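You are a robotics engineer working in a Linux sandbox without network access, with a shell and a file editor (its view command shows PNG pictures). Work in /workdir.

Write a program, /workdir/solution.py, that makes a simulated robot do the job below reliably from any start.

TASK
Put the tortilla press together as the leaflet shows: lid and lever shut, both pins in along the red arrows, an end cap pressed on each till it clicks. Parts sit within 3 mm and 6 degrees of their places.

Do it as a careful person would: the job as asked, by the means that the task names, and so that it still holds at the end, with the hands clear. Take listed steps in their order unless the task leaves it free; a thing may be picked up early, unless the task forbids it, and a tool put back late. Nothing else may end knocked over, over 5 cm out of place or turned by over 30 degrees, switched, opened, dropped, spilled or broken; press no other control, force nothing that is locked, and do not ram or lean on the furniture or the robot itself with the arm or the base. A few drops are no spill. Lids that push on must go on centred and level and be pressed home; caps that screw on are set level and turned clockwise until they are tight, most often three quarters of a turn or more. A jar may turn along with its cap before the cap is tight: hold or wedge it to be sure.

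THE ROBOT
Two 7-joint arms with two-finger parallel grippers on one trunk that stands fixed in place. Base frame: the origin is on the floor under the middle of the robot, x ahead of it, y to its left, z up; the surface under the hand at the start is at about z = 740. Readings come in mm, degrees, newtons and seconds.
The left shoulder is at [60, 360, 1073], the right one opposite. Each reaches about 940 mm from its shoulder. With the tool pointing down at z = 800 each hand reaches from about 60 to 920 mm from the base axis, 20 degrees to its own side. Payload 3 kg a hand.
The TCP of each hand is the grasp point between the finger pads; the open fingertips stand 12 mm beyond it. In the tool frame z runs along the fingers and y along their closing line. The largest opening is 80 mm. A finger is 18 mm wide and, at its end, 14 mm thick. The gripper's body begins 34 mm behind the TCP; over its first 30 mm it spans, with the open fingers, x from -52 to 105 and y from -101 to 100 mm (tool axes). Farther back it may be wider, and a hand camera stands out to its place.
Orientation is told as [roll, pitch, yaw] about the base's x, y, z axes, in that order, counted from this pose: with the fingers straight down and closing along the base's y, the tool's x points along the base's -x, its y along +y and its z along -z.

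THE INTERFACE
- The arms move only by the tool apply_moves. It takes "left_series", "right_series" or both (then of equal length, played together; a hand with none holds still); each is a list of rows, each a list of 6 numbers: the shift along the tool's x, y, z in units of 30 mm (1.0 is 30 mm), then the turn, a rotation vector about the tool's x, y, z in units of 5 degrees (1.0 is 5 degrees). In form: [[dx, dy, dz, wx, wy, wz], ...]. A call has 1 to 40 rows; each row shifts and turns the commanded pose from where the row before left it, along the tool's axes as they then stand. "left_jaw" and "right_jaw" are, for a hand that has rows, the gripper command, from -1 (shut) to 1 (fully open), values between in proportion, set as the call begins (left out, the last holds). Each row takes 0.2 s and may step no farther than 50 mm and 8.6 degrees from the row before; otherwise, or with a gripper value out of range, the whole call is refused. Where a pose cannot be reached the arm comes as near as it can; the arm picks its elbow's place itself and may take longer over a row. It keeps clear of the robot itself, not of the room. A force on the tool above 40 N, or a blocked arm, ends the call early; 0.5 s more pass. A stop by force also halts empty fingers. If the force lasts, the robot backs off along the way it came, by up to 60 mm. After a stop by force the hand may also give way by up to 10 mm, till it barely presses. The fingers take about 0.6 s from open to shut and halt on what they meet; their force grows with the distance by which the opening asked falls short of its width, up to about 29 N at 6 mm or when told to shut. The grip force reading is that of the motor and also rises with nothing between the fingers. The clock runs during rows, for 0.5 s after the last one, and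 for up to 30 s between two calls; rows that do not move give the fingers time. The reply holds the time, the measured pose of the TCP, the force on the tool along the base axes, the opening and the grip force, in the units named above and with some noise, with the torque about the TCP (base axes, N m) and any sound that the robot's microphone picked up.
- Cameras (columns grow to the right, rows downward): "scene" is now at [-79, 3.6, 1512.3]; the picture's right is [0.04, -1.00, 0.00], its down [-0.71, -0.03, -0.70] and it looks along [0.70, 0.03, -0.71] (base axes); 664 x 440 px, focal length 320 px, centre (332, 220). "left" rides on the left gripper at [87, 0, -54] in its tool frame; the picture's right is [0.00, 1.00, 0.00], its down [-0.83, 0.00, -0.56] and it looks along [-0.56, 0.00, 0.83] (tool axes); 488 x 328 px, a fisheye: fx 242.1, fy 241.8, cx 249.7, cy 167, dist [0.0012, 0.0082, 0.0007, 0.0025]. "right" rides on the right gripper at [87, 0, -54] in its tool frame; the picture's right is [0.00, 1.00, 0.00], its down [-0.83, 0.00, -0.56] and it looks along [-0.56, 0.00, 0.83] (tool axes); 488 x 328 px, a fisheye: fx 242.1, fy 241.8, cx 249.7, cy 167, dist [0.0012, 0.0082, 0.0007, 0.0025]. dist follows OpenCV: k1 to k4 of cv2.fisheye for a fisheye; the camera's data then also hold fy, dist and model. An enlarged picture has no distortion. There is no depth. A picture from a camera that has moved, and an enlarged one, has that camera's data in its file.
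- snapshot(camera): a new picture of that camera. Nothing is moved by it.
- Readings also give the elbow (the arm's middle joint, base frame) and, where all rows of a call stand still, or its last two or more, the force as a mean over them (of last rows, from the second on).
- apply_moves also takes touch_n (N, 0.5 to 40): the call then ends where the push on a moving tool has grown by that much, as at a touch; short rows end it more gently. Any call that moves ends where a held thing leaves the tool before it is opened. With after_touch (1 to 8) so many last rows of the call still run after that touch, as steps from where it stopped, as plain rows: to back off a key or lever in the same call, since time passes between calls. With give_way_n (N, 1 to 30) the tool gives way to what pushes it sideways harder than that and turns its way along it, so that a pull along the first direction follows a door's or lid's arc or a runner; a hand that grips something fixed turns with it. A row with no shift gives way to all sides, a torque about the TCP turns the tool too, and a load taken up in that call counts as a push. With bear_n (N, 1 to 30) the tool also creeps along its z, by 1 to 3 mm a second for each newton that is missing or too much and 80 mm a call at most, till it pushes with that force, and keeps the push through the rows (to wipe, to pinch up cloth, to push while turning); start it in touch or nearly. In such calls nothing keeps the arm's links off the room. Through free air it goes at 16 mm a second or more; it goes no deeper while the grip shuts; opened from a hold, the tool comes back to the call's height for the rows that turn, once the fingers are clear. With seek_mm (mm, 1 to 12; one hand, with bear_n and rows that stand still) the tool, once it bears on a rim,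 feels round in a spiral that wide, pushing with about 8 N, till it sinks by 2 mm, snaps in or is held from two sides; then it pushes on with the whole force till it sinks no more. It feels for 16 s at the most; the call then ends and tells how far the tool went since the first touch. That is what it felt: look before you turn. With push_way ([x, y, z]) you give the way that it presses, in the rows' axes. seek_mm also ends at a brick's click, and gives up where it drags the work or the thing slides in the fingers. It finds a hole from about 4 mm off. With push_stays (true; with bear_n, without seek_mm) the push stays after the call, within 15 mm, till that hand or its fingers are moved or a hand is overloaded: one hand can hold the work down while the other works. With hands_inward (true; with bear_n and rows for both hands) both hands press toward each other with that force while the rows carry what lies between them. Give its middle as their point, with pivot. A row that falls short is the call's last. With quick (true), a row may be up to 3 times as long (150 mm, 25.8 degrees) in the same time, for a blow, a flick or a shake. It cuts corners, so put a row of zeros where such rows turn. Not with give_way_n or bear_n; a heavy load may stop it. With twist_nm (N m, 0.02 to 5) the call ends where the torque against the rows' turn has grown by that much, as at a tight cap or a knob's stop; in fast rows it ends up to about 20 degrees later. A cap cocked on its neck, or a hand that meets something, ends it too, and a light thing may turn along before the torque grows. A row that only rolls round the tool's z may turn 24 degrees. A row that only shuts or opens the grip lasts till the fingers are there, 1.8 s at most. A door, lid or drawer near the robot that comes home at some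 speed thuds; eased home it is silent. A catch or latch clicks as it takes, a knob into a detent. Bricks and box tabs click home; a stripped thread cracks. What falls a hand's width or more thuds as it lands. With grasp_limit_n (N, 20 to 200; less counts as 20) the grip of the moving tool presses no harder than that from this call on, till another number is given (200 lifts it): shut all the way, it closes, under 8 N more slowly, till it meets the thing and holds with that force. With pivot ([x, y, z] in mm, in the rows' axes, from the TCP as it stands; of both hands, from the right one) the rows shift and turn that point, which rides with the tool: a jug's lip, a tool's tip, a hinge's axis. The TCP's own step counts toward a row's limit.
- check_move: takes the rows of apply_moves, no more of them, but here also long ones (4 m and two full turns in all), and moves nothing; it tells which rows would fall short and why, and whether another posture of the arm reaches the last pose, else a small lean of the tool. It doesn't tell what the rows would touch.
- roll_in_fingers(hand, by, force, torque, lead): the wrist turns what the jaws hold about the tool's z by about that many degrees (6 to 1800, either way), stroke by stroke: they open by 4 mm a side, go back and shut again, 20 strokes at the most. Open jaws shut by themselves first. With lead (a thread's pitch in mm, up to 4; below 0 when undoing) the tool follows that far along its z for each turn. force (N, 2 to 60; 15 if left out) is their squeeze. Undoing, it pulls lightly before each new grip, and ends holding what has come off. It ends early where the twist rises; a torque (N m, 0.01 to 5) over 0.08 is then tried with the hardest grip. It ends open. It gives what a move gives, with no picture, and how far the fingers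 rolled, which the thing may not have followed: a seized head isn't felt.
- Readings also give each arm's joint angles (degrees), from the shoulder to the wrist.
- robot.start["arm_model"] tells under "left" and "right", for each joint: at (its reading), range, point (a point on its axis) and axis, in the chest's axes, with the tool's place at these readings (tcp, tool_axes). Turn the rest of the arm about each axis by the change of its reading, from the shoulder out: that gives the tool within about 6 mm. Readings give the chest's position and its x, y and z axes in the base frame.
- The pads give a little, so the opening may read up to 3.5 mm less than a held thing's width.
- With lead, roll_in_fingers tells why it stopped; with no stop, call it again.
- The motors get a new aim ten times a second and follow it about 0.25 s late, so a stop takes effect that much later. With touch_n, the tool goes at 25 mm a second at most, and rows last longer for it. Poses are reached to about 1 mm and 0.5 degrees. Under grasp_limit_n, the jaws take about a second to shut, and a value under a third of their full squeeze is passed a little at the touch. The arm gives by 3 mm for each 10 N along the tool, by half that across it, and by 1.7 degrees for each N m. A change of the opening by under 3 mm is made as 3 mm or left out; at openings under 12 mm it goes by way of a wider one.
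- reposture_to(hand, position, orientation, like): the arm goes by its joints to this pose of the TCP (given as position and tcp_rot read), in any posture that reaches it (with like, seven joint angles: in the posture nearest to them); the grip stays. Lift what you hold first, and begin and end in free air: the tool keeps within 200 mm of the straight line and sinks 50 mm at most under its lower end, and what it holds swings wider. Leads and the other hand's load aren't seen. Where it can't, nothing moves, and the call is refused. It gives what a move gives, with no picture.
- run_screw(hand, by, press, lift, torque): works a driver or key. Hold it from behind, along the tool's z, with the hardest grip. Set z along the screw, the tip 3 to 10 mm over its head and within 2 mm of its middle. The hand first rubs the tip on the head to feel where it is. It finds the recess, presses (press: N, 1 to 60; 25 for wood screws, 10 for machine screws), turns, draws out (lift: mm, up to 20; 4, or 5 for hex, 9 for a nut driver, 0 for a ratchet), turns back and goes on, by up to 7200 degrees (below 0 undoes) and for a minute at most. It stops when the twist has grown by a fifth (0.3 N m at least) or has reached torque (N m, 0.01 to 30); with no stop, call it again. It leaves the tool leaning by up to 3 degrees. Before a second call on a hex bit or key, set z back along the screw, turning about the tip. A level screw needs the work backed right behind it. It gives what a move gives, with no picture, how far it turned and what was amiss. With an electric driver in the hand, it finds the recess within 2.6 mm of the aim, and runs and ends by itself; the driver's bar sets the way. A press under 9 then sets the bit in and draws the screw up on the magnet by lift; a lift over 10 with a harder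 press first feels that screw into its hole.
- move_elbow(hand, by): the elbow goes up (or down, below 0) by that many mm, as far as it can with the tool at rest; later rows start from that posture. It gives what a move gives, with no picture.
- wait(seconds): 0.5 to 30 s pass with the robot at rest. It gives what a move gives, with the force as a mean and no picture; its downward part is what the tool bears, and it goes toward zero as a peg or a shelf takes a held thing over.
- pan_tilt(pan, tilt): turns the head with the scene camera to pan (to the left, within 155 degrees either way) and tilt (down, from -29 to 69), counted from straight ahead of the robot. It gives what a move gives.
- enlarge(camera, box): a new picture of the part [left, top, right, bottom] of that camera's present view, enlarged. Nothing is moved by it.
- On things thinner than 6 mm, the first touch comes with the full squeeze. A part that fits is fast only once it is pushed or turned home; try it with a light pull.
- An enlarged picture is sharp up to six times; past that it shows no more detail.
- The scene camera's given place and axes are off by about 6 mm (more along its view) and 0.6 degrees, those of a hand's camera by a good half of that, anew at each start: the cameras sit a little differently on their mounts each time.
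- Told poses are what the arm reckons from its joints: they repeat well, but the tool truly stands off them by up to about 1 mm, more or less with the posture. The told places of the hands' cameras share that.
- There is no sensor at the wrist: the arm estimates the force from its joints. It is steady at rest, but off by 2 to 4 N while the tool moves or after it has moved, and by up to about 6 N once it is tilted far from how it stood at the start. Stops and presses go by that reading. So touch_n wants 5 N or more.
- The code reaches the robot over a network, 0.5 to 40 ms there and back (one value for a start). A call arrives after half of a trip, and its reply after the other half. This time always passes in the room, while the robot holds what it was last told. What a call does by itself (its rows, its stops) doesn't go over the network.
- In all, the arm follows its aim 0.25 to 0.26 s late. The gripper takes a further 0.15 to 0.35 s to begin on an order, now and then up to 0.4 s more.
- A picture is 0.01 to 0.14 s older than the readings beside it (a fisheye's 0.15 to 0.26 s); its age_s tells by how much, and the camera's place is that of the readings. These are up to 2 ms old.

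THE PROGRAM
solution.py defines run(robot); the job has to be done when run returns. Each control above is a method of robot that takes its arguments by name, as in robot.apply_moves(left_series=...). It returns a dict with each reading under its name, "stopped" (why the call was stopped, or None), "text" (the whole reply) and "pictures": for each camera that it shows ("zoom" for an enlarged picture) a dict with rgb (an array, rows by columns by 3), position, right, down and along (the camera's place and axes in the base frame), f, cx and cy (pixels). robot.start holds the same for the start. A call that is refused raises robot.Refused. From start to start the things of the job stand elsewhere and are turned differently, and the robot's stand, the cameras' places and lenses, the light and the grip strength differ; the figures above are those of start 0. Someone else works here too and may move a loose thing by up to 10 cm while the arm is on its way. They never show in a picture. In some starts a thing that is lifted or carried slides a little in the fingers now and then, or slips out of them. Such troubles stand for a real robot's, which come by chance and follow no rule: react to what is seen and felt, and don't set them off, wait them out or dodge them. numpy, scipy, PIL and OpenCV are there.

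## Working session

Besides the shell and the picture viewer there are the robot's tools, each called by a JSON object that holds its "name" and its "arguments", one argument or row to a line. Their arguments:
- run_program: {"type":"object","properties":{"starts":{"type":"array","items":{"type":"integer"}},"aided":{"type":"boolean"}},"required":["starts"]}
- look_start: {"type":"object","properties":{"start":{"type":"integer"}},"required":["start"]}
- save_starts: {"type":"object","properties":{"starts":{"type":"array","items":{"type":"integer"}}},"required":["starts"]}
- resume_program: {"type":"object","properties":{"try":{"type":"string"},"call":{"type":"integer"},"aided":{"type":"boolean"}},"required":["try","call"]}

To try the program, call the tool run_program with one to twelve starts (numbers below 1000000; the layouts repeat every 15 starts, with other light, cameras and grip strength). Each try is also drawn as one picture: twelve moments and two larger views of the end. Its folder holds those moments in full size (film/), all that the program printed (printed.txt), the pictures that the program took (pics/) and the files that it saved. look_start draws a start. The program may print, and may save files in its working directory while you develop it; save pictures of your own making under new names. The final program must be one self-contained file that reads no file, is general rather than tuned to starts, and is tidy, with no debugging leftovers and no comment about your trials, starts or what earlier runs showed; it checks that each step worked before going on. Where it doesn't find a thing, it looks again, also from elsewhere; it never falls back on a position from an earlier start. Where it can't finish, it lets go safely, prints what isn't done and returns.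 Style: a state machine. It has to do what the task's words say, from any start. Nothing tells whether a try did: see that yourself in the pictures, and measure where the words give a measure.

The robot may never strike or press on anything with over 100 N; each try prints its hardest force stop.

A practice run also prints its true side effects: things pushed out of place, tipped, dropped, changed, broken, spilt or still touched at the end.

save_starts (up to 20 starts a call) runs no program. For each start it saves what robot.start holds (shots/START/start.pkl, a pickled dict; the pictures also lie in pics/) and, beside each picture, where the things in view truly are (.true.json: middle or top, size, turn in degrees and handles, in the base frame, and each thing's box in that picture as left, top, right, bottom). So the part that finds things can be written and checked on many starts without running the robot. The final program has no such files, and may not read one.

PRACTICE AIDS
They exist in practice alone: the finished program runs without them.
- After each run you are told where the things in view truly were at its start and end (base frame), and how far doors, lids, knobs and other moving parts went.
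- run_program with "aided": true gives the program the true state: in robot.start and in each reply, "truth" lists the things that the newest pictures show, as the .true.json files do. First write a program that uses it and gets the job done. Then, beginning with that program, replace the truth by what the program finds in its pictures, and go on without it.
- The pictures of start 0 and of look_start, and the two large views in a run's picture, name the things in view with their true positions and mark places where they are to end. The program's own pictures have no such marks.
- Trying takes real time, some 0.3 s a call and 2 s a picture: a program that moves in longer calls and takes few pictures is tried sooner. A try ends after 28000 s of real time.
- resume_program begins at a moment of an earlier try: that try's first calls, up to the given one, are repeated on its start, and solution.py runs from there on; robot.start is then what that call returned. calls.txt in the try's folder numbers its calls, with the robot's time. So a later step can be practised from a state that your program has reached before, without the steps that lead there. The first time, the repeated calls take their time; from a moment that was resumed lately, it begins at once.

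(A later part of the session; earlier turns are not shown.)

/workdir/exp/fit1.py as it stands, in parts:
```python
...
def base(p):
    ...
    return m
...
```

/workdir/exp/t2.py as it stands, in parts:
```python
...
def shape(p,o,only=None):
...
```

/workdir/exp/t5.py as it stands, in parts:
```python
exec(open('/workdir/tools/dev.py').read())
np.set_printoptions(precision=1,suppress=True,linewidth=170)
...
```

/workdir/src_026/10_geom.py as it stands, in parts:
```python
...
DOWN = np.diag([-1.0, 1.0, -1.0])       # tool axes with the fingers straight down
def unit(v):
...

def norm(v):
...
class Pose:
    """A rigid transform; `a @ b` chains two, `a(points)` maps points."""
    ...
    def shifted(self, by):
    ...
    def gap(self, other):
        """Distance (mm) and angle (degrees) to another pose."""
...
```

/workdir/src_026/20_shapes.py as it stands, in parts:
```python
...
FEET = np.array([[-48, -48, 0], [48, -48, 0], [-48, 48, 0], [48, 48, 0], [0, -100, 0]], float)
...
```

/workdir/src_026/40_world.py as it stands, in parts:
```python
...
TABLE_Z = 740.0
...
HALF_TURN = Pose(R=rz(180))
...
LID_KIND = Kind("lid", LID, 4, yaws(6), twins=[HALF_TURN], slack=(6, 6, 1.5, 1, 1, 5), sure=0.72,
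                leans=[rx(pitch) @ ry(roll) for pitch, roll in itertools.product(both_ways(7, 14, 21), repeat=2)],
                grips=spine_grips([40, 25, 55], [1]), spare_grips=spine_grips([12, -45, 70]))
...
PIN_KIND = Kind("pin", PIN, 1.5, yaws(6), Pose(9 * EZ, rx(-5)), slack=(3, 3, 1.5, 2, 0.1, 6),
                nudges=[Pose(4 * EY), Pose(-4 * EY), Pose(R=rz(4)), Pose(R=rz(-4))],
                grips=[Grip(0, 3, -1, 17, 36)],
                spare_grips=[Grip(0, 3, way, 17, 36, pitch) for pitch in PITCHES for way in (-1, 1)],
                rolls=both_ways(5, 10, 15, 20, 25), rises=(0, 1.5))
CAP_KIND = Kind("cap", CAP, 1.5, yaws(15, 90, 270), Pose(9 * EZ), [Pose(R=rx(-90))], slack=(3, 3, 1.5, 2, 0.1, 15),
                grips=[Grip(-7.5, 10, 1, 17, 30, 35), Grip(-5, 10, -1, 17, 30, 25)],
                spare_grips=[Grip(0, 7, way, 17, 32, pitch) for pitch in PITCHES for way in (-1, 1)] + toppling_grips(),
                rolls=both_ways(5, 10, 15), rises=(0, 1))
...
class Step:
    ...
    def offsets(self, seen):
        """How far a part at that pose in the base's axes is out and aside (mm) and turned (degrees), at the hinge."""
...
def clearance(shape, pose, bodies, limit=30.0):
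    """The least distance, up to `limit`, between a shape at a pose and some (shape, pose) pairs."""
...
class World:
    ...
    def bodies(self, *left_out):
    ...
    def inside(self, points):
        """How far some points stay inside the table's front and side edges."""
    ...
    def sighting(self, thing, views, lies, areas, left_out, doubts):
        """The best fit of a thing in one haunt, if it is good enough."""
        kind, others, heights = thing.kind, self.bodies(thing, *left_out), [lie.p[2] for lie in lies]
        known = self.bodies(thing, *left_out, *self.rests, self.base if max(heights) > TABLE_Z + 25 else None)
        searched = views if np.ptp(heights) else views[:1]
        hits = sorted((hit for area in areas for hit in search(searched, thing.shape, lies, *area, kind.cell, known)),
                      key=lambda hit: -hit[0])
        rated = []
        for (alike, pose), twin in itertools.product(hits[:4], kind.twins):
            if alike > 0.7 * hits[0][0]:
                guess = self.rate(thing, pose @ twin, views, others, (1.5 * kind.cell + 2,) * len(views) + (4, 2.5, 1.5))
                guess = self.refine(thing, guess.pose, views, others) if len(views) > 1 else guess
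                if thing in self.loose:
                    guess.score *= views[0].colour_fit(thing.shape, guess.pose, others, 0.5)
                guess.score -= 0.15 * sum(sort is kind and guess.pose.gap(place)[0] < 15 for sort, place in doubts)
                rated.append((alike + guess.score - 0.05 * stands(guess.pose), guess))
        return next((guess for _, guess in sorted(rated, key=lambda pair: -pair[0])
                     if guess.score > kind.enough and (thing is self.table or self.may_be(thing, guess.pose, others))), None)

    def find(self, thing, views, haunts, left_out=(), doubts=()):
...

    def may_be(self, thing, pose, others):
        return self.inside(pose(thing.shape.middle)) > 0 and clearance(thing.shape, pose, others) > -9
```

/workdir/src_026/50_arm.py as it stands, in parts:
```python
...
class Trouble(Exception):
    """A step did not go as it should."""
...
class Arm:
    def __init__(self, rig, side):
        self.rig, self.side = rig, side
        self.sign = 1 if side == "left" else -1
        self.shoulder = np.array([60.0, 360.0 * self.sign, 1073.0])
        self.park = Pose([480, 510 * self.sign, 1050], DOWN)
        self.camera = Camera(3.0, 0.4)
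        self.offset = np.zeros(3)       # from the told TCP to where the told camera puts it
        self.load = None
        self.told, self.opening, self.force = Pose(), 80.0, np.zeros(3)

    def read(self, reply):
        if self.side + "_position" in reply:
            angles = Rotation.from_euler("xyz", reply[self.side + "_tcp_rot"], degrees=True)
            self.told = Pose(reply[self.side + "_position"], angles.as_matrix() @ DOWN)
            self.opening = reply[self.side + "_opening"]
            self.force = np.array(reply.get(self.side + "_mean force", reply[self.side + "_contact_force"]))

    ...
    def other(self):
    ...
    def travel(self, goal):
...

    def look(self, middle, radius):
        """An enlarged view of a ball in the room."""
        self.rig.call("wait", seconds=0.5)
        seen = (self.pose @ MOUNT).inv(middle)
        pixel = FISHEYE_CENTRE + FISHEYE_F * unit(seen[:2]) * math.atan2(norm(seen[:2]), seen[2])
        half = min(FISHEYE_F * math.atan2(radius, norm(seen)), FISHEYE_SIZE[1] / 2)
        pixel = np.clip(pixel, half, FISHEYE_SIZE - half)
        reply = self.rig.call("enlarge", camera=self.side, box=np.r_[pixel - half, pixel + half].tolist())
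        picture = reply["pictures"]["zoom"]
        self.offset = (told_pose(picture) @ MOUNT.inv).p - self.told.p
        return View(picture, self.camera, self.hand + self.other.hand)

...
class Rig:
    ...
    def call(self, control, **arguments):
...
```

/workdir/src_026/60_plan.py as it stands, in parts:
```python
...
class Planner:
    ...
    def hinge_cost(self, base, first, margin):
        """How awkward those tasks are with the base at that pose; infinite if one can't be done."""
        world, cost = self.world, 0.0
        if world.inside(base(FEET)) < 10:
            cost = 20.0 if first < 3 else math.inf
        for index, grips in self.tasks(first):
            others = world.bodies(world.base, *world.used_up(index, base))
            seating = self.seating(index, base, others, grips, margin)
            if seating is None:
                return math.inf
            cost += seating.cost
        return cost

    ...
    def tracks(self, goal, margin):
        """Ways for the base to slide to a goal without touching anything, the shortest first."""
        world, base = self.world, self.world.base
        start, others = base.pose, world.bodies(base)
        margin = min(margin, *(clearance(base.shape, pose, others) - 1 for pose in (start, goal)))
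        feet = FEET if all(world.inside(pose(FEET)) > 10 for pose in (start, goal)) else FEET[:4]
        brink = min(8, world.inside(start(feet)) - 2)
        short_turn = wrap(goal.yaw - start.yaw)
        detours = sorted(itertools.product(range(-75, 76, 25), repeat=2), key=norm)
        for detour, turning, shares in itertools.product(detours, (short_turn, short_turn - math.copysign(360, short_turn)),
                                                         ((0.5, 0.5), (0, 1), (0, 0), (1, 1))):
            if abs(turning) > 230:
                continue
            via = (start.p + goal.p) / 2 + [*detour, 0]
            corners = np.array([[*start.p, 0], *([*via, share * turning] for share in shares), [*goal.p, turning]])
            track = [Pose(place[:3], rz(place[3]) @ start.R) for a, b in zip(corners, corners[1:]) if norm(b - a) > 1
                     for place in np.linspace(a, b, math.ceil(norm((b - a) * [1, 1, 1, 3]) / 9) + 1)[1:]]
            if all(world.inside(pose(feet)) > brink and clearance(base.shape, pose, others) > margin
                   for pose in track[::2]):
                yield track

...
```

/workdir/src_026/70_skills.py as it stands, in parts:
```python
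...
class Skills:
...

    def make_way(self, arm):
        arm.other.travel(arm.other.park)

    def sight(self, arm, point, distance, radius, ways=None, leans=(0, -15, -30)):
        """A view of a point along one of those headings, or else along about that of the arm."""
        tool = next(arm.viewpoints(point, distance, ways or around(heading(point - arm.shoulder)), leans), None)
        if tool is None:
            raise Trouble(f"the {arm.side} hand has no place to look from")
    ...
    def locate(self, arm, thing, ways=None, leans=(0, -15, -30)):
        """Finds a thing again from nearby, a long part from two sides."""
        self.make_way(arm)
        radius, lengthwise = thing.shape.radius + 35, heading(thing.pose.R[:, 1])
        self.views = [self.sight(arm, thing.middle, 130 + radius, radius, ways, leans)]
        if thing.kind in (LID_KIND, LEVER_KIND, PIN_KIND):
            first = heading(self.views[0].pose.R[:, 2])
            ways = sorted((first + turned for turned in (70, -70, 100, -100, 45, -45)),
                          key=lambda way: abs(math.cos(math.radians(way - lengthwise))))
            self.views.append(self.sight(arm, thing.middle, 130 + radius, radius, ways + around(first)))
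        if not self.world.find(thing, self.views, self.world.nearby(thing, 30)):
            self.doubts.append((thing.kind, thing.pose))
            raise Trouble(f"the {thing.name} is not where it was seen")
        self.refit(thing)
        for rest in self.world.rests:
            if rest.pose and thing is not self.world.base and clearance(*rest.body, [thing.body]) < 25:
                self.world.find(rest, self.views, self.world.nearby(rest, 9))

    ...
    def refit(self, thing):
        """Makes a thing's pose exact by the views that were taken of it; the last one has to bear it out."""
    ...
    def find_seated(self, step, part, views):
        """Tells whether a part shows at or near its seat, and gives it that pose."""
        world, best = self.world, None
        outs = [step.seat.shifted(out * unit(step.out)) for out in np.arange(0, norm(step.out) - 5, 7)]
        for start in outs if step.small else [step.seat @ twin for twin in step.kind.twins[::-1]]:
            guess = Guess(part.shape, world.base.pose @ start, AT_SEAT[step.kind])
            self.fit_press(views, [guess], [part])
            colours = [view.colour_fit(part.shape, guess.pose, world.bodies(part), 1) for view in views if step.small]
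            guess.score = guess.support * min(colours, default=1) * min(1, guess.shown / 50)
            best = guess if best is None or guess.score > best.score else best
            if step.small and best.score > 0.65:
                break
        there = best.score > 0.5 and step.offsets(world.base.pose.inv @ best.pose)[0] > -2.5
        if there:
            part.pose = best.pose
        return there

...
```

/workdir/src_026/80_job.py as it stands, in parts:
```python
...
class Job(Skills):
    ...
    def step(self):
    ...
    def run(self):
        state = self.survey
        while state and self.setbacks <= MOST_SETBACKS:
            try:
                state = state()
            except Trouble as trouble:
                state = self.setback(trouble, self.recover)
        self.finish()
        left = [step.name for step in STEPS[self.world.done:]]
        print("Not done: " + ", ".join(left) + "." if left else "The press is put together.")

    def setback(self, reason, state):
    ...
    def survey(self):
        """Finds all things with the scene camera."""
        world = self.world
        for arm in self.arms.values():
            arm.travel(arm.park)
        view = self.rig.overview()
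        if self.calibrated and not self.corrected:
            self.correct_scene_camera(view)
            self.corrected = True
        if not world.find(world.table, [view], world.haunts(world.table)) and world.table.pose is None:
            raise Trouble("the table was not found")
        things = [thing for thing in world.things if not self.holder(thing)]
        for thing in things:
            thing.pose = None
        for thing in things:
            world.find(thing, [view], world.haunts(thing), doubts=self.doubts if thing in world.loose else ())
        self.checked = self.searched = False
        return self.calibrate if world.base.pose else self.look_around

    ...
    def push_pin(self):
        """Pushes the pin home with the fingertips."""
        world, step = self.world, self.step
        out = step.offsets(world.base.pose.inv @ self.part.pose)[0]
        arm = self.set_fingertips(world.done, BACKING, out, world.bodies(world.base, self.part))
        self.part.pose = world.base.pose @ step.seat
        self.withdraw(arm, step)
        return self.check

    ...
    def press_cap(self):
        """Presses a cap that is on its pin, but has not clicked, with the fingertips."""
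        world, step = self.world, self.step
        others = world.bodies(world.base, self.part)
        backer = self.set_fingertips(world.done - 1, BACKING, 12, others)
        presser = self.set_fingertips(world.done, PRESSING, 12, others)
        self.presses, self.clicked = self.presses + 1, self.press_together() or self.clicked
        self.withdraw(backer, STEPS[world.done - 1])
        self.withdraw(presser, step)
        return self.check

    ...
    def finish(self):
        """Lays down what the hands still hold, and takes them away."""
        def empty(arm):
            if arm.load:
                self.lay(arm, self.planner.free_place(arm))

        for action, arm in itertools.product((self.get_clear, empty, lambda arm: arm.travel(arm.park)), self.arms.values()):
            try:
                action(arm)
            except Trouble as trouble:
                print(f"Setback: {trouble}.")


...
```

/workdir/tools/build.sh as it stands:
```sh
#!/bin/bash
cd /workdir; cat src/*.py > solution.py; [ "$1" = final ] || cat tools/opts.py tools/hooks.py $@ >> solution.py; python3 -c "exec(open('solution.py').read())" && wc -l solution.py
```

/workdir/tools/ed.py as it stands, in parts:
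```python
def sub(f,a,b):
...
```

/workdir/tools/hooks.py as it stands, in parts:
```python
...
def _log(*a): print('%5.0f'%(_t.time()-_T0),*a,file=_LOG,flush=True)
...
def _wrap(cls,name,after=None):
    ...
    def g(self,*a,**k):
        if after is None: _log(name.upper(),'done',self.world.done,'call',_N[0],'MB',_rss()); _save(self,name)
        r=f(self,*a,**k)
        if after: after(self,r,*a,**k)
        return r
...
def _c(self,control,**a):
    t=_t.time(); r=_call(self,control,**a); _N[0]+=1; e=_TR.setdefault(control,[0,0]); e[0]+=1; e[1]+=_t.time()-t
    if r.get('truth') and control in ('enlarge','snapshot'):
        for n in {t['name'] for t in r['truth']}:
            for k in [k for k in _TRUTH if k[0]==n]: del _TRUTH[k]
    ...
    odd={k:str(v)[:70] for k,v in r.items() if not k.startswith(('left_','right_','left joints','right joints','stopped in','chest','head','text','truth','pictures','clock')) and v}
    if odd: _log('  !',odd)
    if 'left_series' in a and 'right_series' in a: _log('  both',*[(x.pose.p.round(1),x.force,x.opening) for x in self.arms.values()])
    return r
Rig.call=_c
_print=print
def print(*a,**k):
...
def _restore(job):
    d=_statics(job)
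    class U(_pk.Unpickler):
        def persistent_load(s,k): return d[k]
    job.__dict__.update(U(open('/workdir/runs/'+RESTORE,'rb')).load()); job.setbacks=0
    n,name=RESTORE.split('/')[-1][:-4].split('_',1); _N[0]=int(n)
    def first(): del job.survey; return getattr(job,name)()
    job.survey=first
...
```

View /workdir/v/a.png

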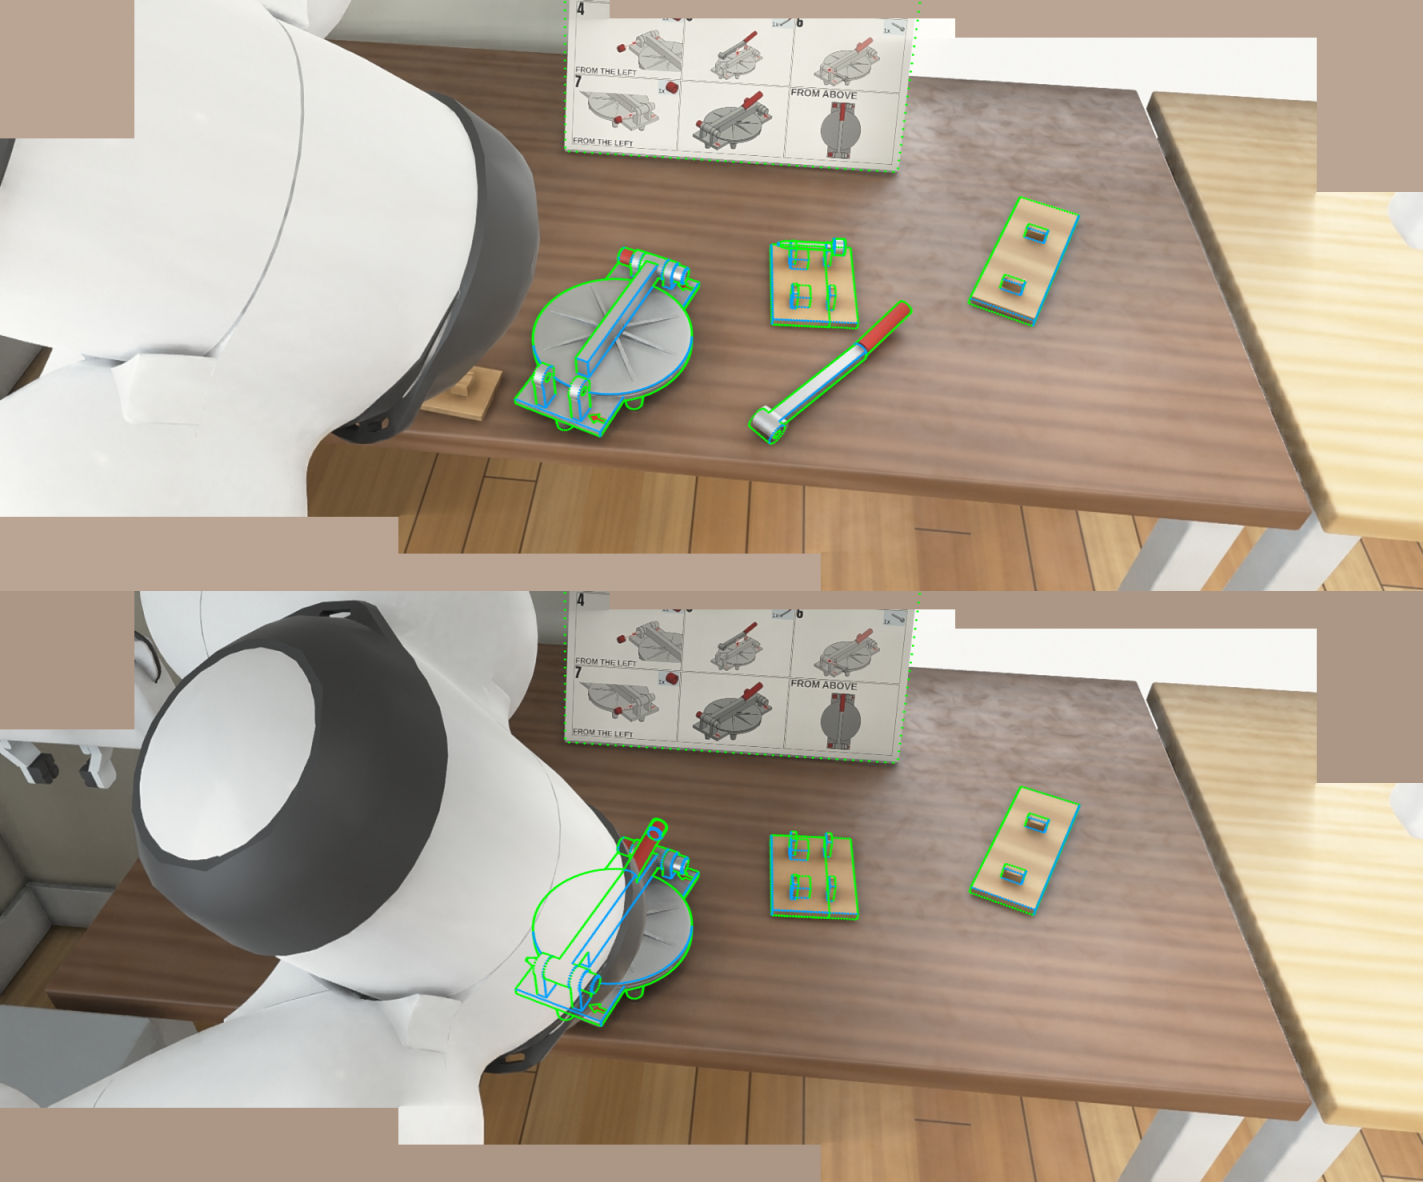

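```bash
cd /workdir && for s in 56 59 64; do echo == $s; grep -v "  fit v\|jaws" runs/026_start$s/log.txt | grep -B7 -A3 "fell short" | cut -c7-210 | sed 's/  */ /g'; done; echo == 65;  grep -v "  fit v" runs/026_start65/log.txt | grep -B9 -A3 "was stopped" | cut -c7-170 | sed 's/  */ /g'; grep -l "fell short" runs/02[0-5]*/printed.txt; tail -3 runs/026_start65/calls.txt | cut -c1-200
```

```text
== 56
 travel right (586.8, -82.5, 1009.3 | -135.4, -0.1, -0.2) e [0.3 0.2 0.1]
 at lever (643.6, -0.4, 926.1 | -1.8, -43.9, 92.0) truth-est [ 0. -0.4 1.1]
 feel right (588.3, -37.1, 962.4 | -136.1, -1.3, 0.8) e [0.2 0.1 0.4] F [ 0.69 -1.25 0.48]
 at lever (645.8, -0.3, 926.3 | -1.3, -42.8, 91.9) truth-est [-2.2 -0.1 0.3]
 feel right (590.8, -6.1, 930.5 | -137.2, -1.0, 1.0) e [ 0. -0.4 0.2] F [ 0.69 -0.77 -0.7 ]
SET_DOWN done 3 call 634 MB 230
 ! {'right hand out of reach, approached as far as the arm can': 'row 3 (row 3: joint 1 at its end (1 is at the shoulder); short by 3.0 '}
>> Setback: the right arm fell short by 43 mm and 57 degrees.
RECOVER done 3 call 636 MB 230
SURVEY done 3 call 636 MB 230
CALIBRATE done 3 call 645 MB 230
== 59
 load (0.2, -0.5, 0.7 | -0.3, 1.3, -0.1)
 travel right (529.8, -85.4, 1007.4 | 133.6, -0.2, 179.9) e [1.9 0.1 1. ]
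 at lever (475.4, -0.4, 926.1 | -0.6, 45.8, -91.6) truth-est [-1. 0.6 -0.3]
 feel right (529.9, -38.9, 962.0 | 134.2, -0.4, 178.8) e [ 0.4 0.3 -0.9] F [ 0.94 0.69 -0.86]
 at lever (475.3, -0.6, 925.8 | -0.7, 45.3, -91.8) truth-est [-0.9 -0.2 0.1]
 feel right (530.2, -6.8, 930.3 | 134.7, -0.5, 178.7) e [ 0.4 -0.6 -0.3] F [ 1.1 0.46 -0.93]
 ! {'left hand out of reach, approached as far as the arm can': 'row 7 (row 7: joint 3, 7 at its end (1 is at the shoulder); short by 1'}
>> Setback: the left arm fell short by 30 mm and 0 degrees.
RECOVER done 3 call 464 MB 240
SURVEY done 3 call 464 MB 240
CALIBRATE done 3 call 474 MB 240
== 64
 load (-0.2, 0.1, 0.5 | -0.4, -1.2, -0.3)
 travel left (530.5, 84.2, 1007.3 | -133.7, -0.3, 179.7) e [-1.1 -0.4 -0.8]
 at lever (465.5, 1.0, 925.7 | -1.4, -49.1, -88.8) truth-est [10.8 0.4 1.3]
 feel left (520.9, 40.4, 958.9 | -130.9, -0.9, -179.8) e [-1.4 -0.3 0.1] F [-0.8 -1.75 -0.38]
 at lever (475.1, 1.0, 925.0 | -0.7, -46.5, -88.8) truth-est [ 1.2 -0.3 1. ]
 feel left (530.1, 6.7, 929.3 | -133.5, -0.5, -179.3) e [0.4 0.5 0.2] F [-1.24 -1.15 0.44]
 ! {'right hand out of reach, approached as far as the arm can': 'row 6 (row 6: joint 3, 7 at its end (1 is at the shoulder); short by 8'}
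>> Setback: the right arm fell short by 39 mm and 0 degrees.
RECOVER done 3 call 688 MB 223
SURVEY done 3 call 688 MB 223
CALIBRATE done 3 call 698 MB 223
== 65
 jaws left 80 79.7
 travel left (780.9, 41.1, 894.4 | -180.0, -10.0, -3.8) e [ 0.2 -0.8 0.2]
 press (695.3, 46.8, 739.9 | -0.0, -0.0, 86.2) truth-est [0.7 0.3 0.1]
 feel left (790.2, 40.5, 835.4 | -180.0, -10.0, -3.8) e [ 0.3 -0.2 -0. ] F [-0.35 -0.06 -0.59]
 press (695.5, 46.7, 740.3 | 0.0, -0.0, 86.2) truth-est [ 0.5 0.4 -0.3]
 feel left (792.2, 40.3, 826.0 | -180.0, -10.0, -3.8) e [0.5 0.2 0.4] F [0.18 1.08 0.34]
 feel left (795.7, 40.1, 806.3 | -180.0, -10.0, -3.8) e [ 0.3 -0. -0.3] F [-1.33 1.31 0.65]
 jaws left 0 48.0
 ! {'stopped': 'stopped in row 1 (left hand): the force on the tool passed its limit a', 'stops so far': '1, the hardest at 40 N'}
>> Setback: the left arm was stopped: stopped in row 1 (left hand): the force on the tool passed its limit at 40 N (the readings are from after the stop); the comma
RECOVER done 0 call 79 MB 196
 ! {'stops so far': '1, the hardest at 40 N'}
 jaws left 80 79.9
runs/025_start47/printed.txt
630 978.9 s wait
631 978.9 s enlarge
632 982.9 s apply_moves
```

```bash
cd /workdir && cp solution.py /tmp/sol_026.py && cat > solution.py <<'EOF'
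import numpy as np, cv2
def show(r,tag):
    print(tag,*[(s,np.round(r[s+'_position']),np.round(r[s+'_tcp_rot']),np.round(r[s+'_joint angles']),np.round(r[s+'_elbow'])) for s in ('left','right') if s+'_position' in r],r.get('clock'),sep='\n  ')
def run(robot):
    r=robot.wait(seconds=0.5); show(r,'now')
    print([(j['range']) for j in r.get('arm_model',robot.start['arm_model'])['left']['joints']] if isinstance(robot.start['arm_model']['left'],dict) and 'joints' in robot.start['arm_model']['left'] else robot.start['arm_model']['left'])
    for s,sg in (('left',1),('right',-1)):
        try:
            r=robot.reposture_to(hand=s,position=[480,510*sg,1050],orientation=[0,0,0],like=[20*sg,0,0,125,0,55,20*sg]); show(r,'after'); print(r['text'][-300:])
        except robot.Refused as e: print('refused',e)
    r=robot.snapshot(camera='scene'); cv2.imwrite('after.png',r['pictures']['scene']['rgb'][...,::-1])
EOF
```

```text
(no output)
```

{"name": "resume_program", "arguments": {
  "try": "026_start63",
  "call": 559,
  "aided": true
}}

```text
start 63: the program ran to its end; ended at 859 s after 4 calls; force stops 0; side effects: none; picture: runs/027_start63/film.png
truly, at the start (base frame, mm): press base middle [784.0, 144.0, 776.0], turned -97.0 degrees; press lid middle [809.0, 424.0, 753.0], turned 158.0 degrees; press lever middle [801.0, -328.0, 755.0], turned -37.0 degrees; hinge pin middle [720.0, -69.0, 770.0], turned 2.0 degrees; hinge pin middle [790.0, -66.0, 770.0], turned 2.0 degrees; end cap middle [570.0, 332.0, 769.0], turned 173.0 degrees; end cap middle [562.0, 272.0, 769.0], turned 173.0 degrees; cap rest middle [567.0, 302.0, 751.0], turned -97.0 degrees; pin rest middle [754.0, -70.0, 755.0], turned -88.0 degrees; lever rest middle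 [830.0, -312.0, 751.0], turned -113.0 degrees
truly, at the end (base frame, mm): press base middle [629.0, 133.0, 776.0], turned -109.0 degrees; press lid middle [644.0, 128.0, 781.0], turned -109.0 degrees; press lever middle [630.0, 133.0, 808.0], turned -110.0 degrees; hinge pin middle [722.0, 100.0, 782.0], turned -19.0 degrees; hinge pin middle [536.0, 167.0, 800.0], turned -19.0 degrees; end cap middle [570.0, 332.0, 769.0], turned 173.0 degrees; end cap middle [733.0, 131.0, 782.0], turned 160.0 degrees; cap rest middle [567.0, 302.0, 751.0], turned -97.0 degrees
now
  ('left', array([505., 205., 957.]), array([  0.,   0., -19.]), array([-72., -70.,  82., 135.,  70.,  82., -46.]), array([  50.,   55., 1190.]))
  ('right', array([ 478., -510., 1052.]), array([0., 0., 0.]), array([-64., -22.,  42., 139.,  17.,  59., -33.]), array([  83., -279., 1388.]))
  852.8
{'at': [4.06, -11.32, 5.36, 136.84, 1.3, 54.38, 8.58], 'range': [[-164.0, 164.0], [-99.0, 99.0], [-164.0, 164.0], [6.0, 174.0], [-164.0, 164.0], [-33.0, 179.0], [-209.0, 119.0]], 'point': [[60.0, 360.0, 0.0], [60.0, 360.0, 0.0], [-1.9, 364.4, 309.8], [77.9, 351.0, 326.0], [434.0, 295.5, 169.8], [434.0, 295.5, 169.8], [521.1, 282.4, 62.9]], 'axis': [[0.0, 0.0, -1.0], [0.0708, 0.9975, 0.0], [0.1959, -0.0139, -0.9805], [0.1619, 0.9866, 0.0183], [-0.8045, 0.1212, 0.5815], [0.1488, 0.9889, -0.0002], [-0.0011, 0.0003, 1.0]], 'slides': [False, False, False, False, False, False, False], 'tcp': [521.2, 282.3, -37.1], 'tool_axes': [[-1.0, -0.0004, -0.0011], [-0.0004, 1.0, -0.0003], [0.0011, -0.0003, -1.0]]}
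after
  ('left', array([ 480.,  510., 1049.]), array([-0., -0.,  0.]), array([  6., -18., -25., 139.,  -8.,  57., -13.]), array([  39.,  397., 1397.]))
  ('right', array([ 478., -510., 1052.]), array([0., 0., 0.]), array([-64., -22.,  42., 139.,  17.,  59., -33.]), array([  83., -279., 1388.]))
  856.5
rque: [-0.12, -0.31, 0.02]
right_opening: 0.0
right_finger_force: 17.1
right_joint angles: [-64.5, -22.3, 42.4, 138.8, 17.3, 59.3, -33.4]
right_elbow: [83.1, -279.1, 1387.9]
chest position: [0.0, 0.0, 1073.0]
chest axes: [[1.0, 0.0, 0.0], [0.0, 1.0, 0.0], [0.0, 0.0, 1.0]]
head pan, tilt: [6.0, 43.1]
after
  ('left', array([ 480.,  510., 1050.]), array([-0., -0.,  0.]), array([  6., -18., -25., 139.,  -8.,  57., -13.]), array([  39.,  397., 1397.]))
  ('right', array([ 480., -510., 1050.]), array([ 0.,  0., -0.]), array([-19., -16.,  -1., 139.,  -0.,  57., -19.]), array([  53., -359., 1400.]))
  858.6
rque: [-0.19, -0.23, 0.19]
right_opening: 0.0
right_finger_force: 17.1
right_joint angles: [-18.9, -15.9, -0.7, 139.3, -0.3, 56.8, -19.3]
right_elbow: [53.1, -359.0, 1400.0]
chest position: [0.0, 0.0, 1073.0]
chest axes: [[1.0, 0.0, 0.0], [0.0, 1.0, 0.0], [0.0, 0.0, 1.0]]
head pan, tilt: [6.0, 43.1]
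```

```bash
cd /workdir && grep -v "jaws\|travel\|feel\|ears" runs/026_start55/log.txt | awk '/SET_DOWN done 3/{n++} n>=2' | grep -v "fit v.*\] LEVER 0\|fit v.*REST\|  press" | cut -c7-190 | sed 's/  */ /g' | head -64
```

```text
SET_DOWN done 3 call 419 MB 208
 load (0.2, 0.1, -2.0 | -3.8, -0.5, -0.3)
 fit v[70] BASE 0.62 294mm d(0.6,0.0)
 load (0.1, -0.1, -1.6 | -3.8, -0.5, -0.3)
 fit v[71] BASE 0.61 278mm d(0.6,0.0)
CHECK done 3 call 437 MB 208
 fit v[72, 73] BASE 0.73 1806mm d(1.0,0.2) LID 0.78 1297mm d(0.3,0.0) PIN 0.70 134mm d(0.1,0.0) CAP 0.00 0mm d(0.0,0.0) LEVER 0.53 829mm d(2.1,1.3)
 fit v[72, 73] BASE 0.72 1890mm d(0.1,0.0) LID 0.78 1296mm d(0.7,0.5) PIN 0.66 134mm d(1.1,0.2) CAP 0.00 0mm d(1.0,0.2) LEVER 0.54 858mm d(1.1,0.4)
 fit v[72, 73] BASE 0.74 1830mm d(0.1,0.0) LID 0.78 1297mm d(0.4,0.3) PIN 0.67 134mm d(0.3,0.0) CAP 0.00 0mm d(0.0,0.0) LEVER 0.61 857mm d(0.8,0.4)
 fit v[72, 73] BASE 0.74 1816mm d(0.0,0.0) LID 0.78 1312mm d(0.1,0.4) PIN 0.67 134mm d(0.1,0.0) CAP 0.00 0mm d(0.1,0.0) LEVER 0.66 740mm d(0.8,0.7)
 fit v[72, 73] BASE 0.73 1839mm d(0.1,0.0) LID 0.80 1206mm d(0.4,0.1) PIN 0.66 134mm d(0.3,0.0) CAP 0.00 0mm d(0.0,0.0) LEVER 0.47 976mm d(2.7,0.2)
 fit v[72, 73] BASE 0.72 1846mm d(0.0,0.0) LID 0.81 1202mm d(0.1,0.0) PIN 0.67 134mm d(0.1,0.0) CAP 0.00 0mm d(0.1,0.0) LEVER 0.49 966mm d(1.6,0.8)
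 fit v[72, 73] BASE 0.74 1829mm d(0.1,0.0) LID 0.80 1253mm d(0.4,0.3) PIN 0.67 133mm d(0.3,0.0) CAP 0.00 0mm d(0.0,0.0) LEVER 0.66 872mm d(1.1,0.4)
 fit v[72, 73] BASE 0.74 1821mm d(0.1,0.0) LID 0.80 1266mm d(0.1,0.4) PIN 0.67 134mm d(0.2,0.0) CAP 0.00 0mm d(0.1,0.0) LEVER 0.66 883mm d(0.5,0.3)
 seated lever True (-0.3, -101.4, 60.2 | -179.4, -0.1, -179.9) [ -0.8 1.1 179.9]
>> Setback: the lever is -0.8 mm out, 1.1 mm aside and 179.9 degrees off.
PLAN done 3 call 443 MB 208
FETCH done 3 call 443 MB 208
 fit v[74] PRESS 0.77 1565mm d(1.2,0.0)
 fit v[74] PRESS 0.62 1585mm d(1.1,0.0)
 fit v[74] BASE 0.78 898mm d(0.5,0.1) LID 0.76 801mm d(0.2,0.2) PIN 0.68 62mm d(0.0,0.0) CAP 0.83 107mm d(0.5,0.0)
 fit v[74] BASE 0.80 894mm d(0.1,0.0) LID 0.76 788mm d(0.4,0.5) PIN 0.62 66mm d(0.4,0.1) CAP 0.81 107mm d(0.5,0.1)
 at lever (568.2, 114.2, 800.5 | 0.3, -2.2, -110.3) truth-est [ 0.4 -1.6 -0. ]
 at lever (568.0, 114.2, 800.2 | 0.4, -2.5, -110.4) truth-est [ 0.6 -1.4 0.1]
 at lever (568.3, 114.0, 800.4 | 0.4, -1.7, -110.3) truth-est [ 0.2 -1.3 -0.1]
SET_DOWN done 3 call 476 MB 208
 load (-0.0, -0.5, 0.1 | 0.4, 0.3, 0.1)
 fit v[79] BASE 0.64 182mm d(1.0,0.0)
 load (-0.0, -0.3, -0.4 | 0.4, -0.1, 0.0)
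 fit v[80] BASE 0.58 138mm d(1.5,0.0)
 load (-0.0, -0.4, -0.2 | 0.4, -0.1, 0.0)
 fit v[81] BASE 0.57 135mm d(0.3,0.0)
 ! {'stopped': 'stopped in row 9 (left hand): the force on the tool changed by as much'}
CHECK done 3 call 500 MB 208
 fit v[82, 83] BASE 0.74 1866mm d(1.3,0.1) LID 0.75 1321mm d(1.4,0.4) PIN 0.56 133mm d(0.8,0.0) CAP 0.00 0mm d(0.0,0.0) LEVER 0.52 840mm d(2.9,1.1)
 fit v[82, 83] BASE 0.73 1881mm d(0.1,0.0) LID 0.79 1316mm d(0.9,0.2) PIN 0.66 135mm d(0.9,0.1) CAP 0.00 0mm d(1.2,0.1) LEVER 0.52 869mm d(0.4,0.3)
 fit v[82, 83] BASE 0.75 1812mm d(0.2,0.0) LID 0.79 1320mm d(0.5,0.5) PIN 0.67 136mm d(0.4,0.0) CAP 0.00 0mm d(0.0,0.0) LEVER 0.67 769mm d(1.3,0.7)
 fit v[82, 83] BASE 0.75 1833mm d(0.1,0.0) LID 0.79 1322mm d(0.2,0.2) PIN 0.68 136mm d(0.2,0.0) CAP 0.00 0mm d(0.2,0.0) LEVER 0.68 785mm d(0.2,0.2)
 fit v[82, 83] BASE 0.74 1836mm d(0.1,0.0) LID 0.81 1218mm d(0.5,0.1) PIN 0.67 136mm d(0.5,0.0) CAP 0.00 0mm d(0.0,0.0) LEVER 0.49 1054mm d(2.2,0.2)
 fit v[82, 83] BASE 0.73 1843mm d(0.1,0.0) LID 0.81 1220mm d(0.1,0.0) PIN 0.67 136mm d(0.1,0.0) CAP 0.00 0mm d(0.1,0.0) LEVER 0.48 1036mm d(1.1,0.6)
 fit v[82, 83] BASE 0.75 1812mm d(0.1,0.0) LID 0.81 1263mm d(0.5,0.4) PIN 0.68 136mm d(0.4,0.0) CAP 0.00 0mm d(0.0,0.0) LEVER 0.66 902mm d(1.3,0.4)
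 fit v[82, 83] BASE 0.75 1832mm d(0.1,0.0) LID 0.81 1269mm d(0.1,0.3) PIN 0.68 136mm d(0.1,0.0) CAP 0.00 0mm d(0.1,0.0) LEVER 0.66 911mm d(0.2,0.3)
 seated lever True (-0.0, -99.6, 60.0 | -179.4, -0.1, -179.9) [ -1. 0.8 179.9]
>> Setback: the lever is -1.0 mm out, 0.8 mm aside and 179.9 degrees off.
PLAN done 3 call 507 MB 208
FETCH done 3 call 507 MB 208
 fit v[84] PRESS 0.77 1559mm d(1.0,0.0)
 fit v[84] PRESS 0.61 1575mm d(0.9,0.1)
 fit v[84] BASE 0.79 864mm d(0.4,0.0) LID 0.78 756mm d(0.3,1.0) PIN 0.63 63mm d(0.0,0.0) CAP 0.83 108mm d(0.5,0.0)
 fit v[84] BASE 0.79 875mm d(0.1,0.0) LID 0.78 758mm d(0.2,0.3) PIN 0.63 62mm d(0.3,0.0) CAP 0.81 108mm d(0.3,0.0)
 at lever (569.8, 113.3, 801.0 | 0.2, -3.5, -110.1) truth-est [ 0.5 -1.1 -0.4]
 at lever (569.8, 113.1, 800.6 | 0.3, -2.1, -110.1) truth-est [ 0.6 -0.8 -0.2]
 at lever (569.7, 113.2, 800.9 | 0.3, -3.1, -110.1) truth-est [ 0.6 -0.9 -0.4]
SET_DOWN done 3 call 540 MB 208
 load (-0.0, -0.6, 0.1 | 0.4, -0.0, 0.1)
 fit v[89] BASE 0.64 171mm d(1.0,0.0)
 load (-0.1, -0.4, -0.3 | 0.5, -0.4, -0.1)
 fit v[90] BASE 0.59 138mm d(1.4,0.0)
 load (-0.1, -0.5, -0.2 | 0.4, -0.4, -0.1)
 fit v[91] BASE 0.62 131mm d(0.1,0.0)
 ! {'stopped': 'stopped in row 9 (left hand): the force on the tool changed by as much'}
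CHECK done 3 call 559 MB 208
 fit v[92, 93] BASE 0.73 1853mm d(1.3,0.1) LID 0.74 1315mm d(1.2,0.5) PIN 0.55 133mm d(0.7,0.0) CAP 0.00 0mm d(0.0,0.0) LEVER 0.50 826mm d(3.1,1.2)
 fit v[92, 93] BASE 0.72 1896mm d(0.1,0.0) LID 0.78 1313mm d(1.1,0.1) PIN 0.67 136mm d(1.1,0.1) CAP 0.00 0mm d(1.3,0.1) LEVER 0.50 853mm d(1.0,0.4)
```

```bash
cd /workdir && cat > /tmp/e4.py <<'EOF'
import sys; sys.path.insert(0,'/workdir/tools')
from ed import sub
S='src/70_skills.py'; J='src/80_job.py'; P='src/60_plan.py'; A='src/50_arm.py'; W='src/40_world.py'
sub(S,'''        outs = [step.seat.shifted(out * unit(step.out)) for out in np.arange(0, norm(step.out) - 5, 7)]
        for start in outs if step.small else [step.seat @ twin for twin in step.kind.twins[::-1]]:
''','''        starts = [step.seat @ HALF_TURN] * (step.kind is LID_KIND) + [step.seat]
        starts += [step.seat.shifted(out * unit(step.out)) for out in np.arange(7, norm(step.out) - 5, 7) if step.small]
        for start in starts:
''')
sub(A,'''        self.park = Pose([480, 510 * self.sign, 1050], DOWN)
''','''        self.park = Pose([480, 510 * self.sign, 1050], DOWN)
        self.upright = np.array([19 * self.sign, -16, 0, 139, 0, 57, 19 * self.sign])       # joint angles when parked
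''')
sub(A,'''self.told, self.opening, self.force = Pose(), 80.0, np.zeros(3)''','''self.told, self.joints, self.opening, self.force = Pose(), self.upright, 80.0, np.zeros(3)''')
sub(A,'''            self.opening = reply[self.side + "_opening"]
''','''            self.joints, self.opening = np.array(reply[self.side + "_joint angles"]), reply[self.side + "_opening"]
''')
sub(A,'''    def look(self, middle, radius):''','''    def retire(self):
        """Parks the hand, and straightens the arm if its elbow has wandered."""
        self.travel(self.park)
        if np.abs(self.joints - self.upright).max() > 35:
            self.rig.call("reposture_to", hand=self.side, position=self.park.p.tolist(), orientation=[0, 0, 0],
                          like=self.upright.tolist())

    def look(self, middle, radius):''')
sub(S,'''    def make_way(self, arm):
        arm.other.travel(arm.other.park)
''','''    def make_way(self, arm):
        arm.other.retire()

    def lost(self, thing):
        self.doubts.append((thing.kind, thing.pose))
        return Trouble(f"the {thing.name} is not where it was seen")
''')
sub(S,'''            self.doubts.append((thing.kind, thing.pose))
            raise Trouble(f"the {thing.name} is not where it was seen")
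        self.refit(thing)
''','''            raise self.lost(thing)
        self.refit(thing)
''')
sub(S,'''> 12:
            raise Trouble(f"the {thing.name} is not where it was seen")
''','''> 12:
            raise self.lost(thing)
''')
sub(J,'''            arm.travel(arm.park)
        view''','''            arm.retire()
        view''')
sub(J,'''(self.get_clear, empty, lambda arm: arm.travel(arm.park))''','''(self.get_clear, empty, Arm.retire)''')
sub(J,'''        out = step.offsets(world.base.pose.inv @ self.part.pose)[0]
''','''        out = step.offsets(world.base.pose.inv @ self.part.pose)[0]
        self.make_way(self.arms[step.sides[0]])
''')
sub(J,'''        others = world.bodies(world.base, self.part)
        backer''','''        others = world.bodies(world.base, self.part)
        self.arms[step.sides[0]].retire()
        backer''')
sub(J,'''            except Trouble as trouble:
                state = self.setback(trouble, self.recover)
''','''            except Exception as trouble:        # whatever has gone wrong, the hands must not stay in the work
                state = self.setback(trouble, self.recover)
''')
sub(P,'''        if world.inside(base(FEET)) < 10:''','''        if world.inside(base(FEET)) < 4 + 1.5 * margin:''')
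sub(P,'''            if all(world.inside(pose(feet)) > brink and clearance(base.shape, pose, others) > margin
                   for pose in track[::2]):''','''            if track and all(world.inside(pose(feet)) > brink and clearance(base.shape, pose, others) > margin
                             for pose in track[::2]):''')
sub(W,'''        known = self.bodies(thing, *left_out, *self.rests, self.base if max(heights) > TABLE_Z + 25 else None)
''','''        under = self.rests * (thing not in self.rests) + [self.base] * bool(max(heights) > TABLE_Z + 25)
        known = self.bodies(thing, *left_out, *under)
''')
sub(W,'''                guess.score -= 0.15 * sum(sort is kind and guess.pose.gap(place)[0] < 15 for sort, place in doubts)
''','''                guess.score -= sum(0.15 if guess.pose.gap(place)[0] < 15 else 0.05 for sort, place in doubts if sort is kind)
''')
sub(W,'''        return next((guess for _, guess in sorted(rated, key=lambda pair: -pair[0])
                     if guess.score > kind.enough and (thing is self.table or self.may_be(thing, guess.pose, others))), None)
''','''        return next((guess for _, guess in sorted(rated, key=lambda pair: -pair[0])
                     if guess.score > kind.enough and self.may_be(thing, guess.pose, left_out)), None)
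''')
sub(W,'''    def may_be(self, thing, pose, others):
        return self.inside(pose(thing.shape.middle)) > 0 and clearance(thing.shape, pose, others) > -9
''','''    def may_be(self, thing, pose, left_out):
        """Whether a thing at that pose would be on the table, and not deep in another."""
        if thing is self.table:
            return True
        depth = -clearance(thing.shape, pose, self.bodies(thing, *left_out, *self.rests))
        return self.inside(pose(thing.shape.middle)) > 0 and depth < (5 if thing.kind in (PIN_KIND, CAP_KIND) else 9)
''')
H='tools/hooks.py'
sub(H,'''        r=f(self,*a,**k)
        if after''','''        try: r=f(self,*a,**k)
        except Trouble: raise
        except Exception:
            import traceback; _print('BUG',traceback.format_exc()); raise
        if after''')
sub(H,"""    if odd: _log('  !',odd)
""","""    if odd: _log('  !',odd)
    if control=='reposture_to': _log('  reposture',a['hand'],r['clock'],self.arms[a['hand']].joints)
""")
sub(H,"""job.setbacks=0
""","""job.setbacks=0
    for s,a in job.arms.items(): a.upright=Arm(None,s).upright; a.read(job.rig.robot.start)
""")
EOF
python3 /tmp/e4.py && echo "RESTORE='026_start60/states/453_press_cap.pkl'; DROPS=[]; SEED=0" > tools/opts.py && tools/build.sh && ls runs/026_start60/states | grep press_cap
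```

```text
2241 solution.py
453_press_cap.pkl
472_press_cap.pkl
491_press_cap.pkl
510_press_cap.pkl
```

{"name": "resume_program", "arguments": {
  "try": "026_start60",
  "call": 453,
  "aided": true
}}

```text
start 60: the program ran to its end; ended at 1094 s after 262 calls; force stops 0; side effects: none; picture: runs/028_start60/film.png
truly, at the start (base frame, mm): press base middle [773.0, 83.0, 776.0], turned -74.0 degrees; press lid middle [771.0, 356.0, 753.0], turned -139.0 degrees; press lever middle [582.0, -324.0, 756.0], turned -156.0 degrees; hinge pin middle [781.0, -113.0, 770.0], turned 17.0 degrees; hinge pin middle [847.0, -92.0, 770.0], turned 17.0 degrees; end cap middle [574.0, 327.0, 769.0], turned 169.0 degrees; end cap middle [563.0, 269.0, 769.0], turned 169.0 degrees; cap rest middle [569.0, 298.0, 751.0], turned -101.0 degrees; lever rest middle [667.0, -282.0, 751.0], turned -123.0 degrees; pin rest middle [814.0, -105.0, 755.0], turned -73.0 degrees
truly, at the end (base frame, mm): press base middle [666.0, 60.0, 776.0], turned -98.0 degrees; press lid middle [681.0, 58.0, 781.0], turned -98.0 degrees; press lever middle [667.0, 60.0, 808.0], turned -98.0 degrees; hinge pin middle [764.0, 45.0, 782.0], turned -8.0 degrees; hinge pin middle [568.0, 74.0, 800.0], turned -8.0 degrees; end cap middle [572.0, 106.0, 800.0], turned 172.0 degrees; end cap middle [768.0, 78.0, 782.0], turned 172.0 degrees; cap rest middle [569.0, 298.0, 751.0], turned -101.0 degrees; lever rest middle [663.0, -285.0, 751.0], turned -124.0 degrees
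The lid lies 0.5 mm and the lever 0.0 mm off the middle.
The press is put together.
```

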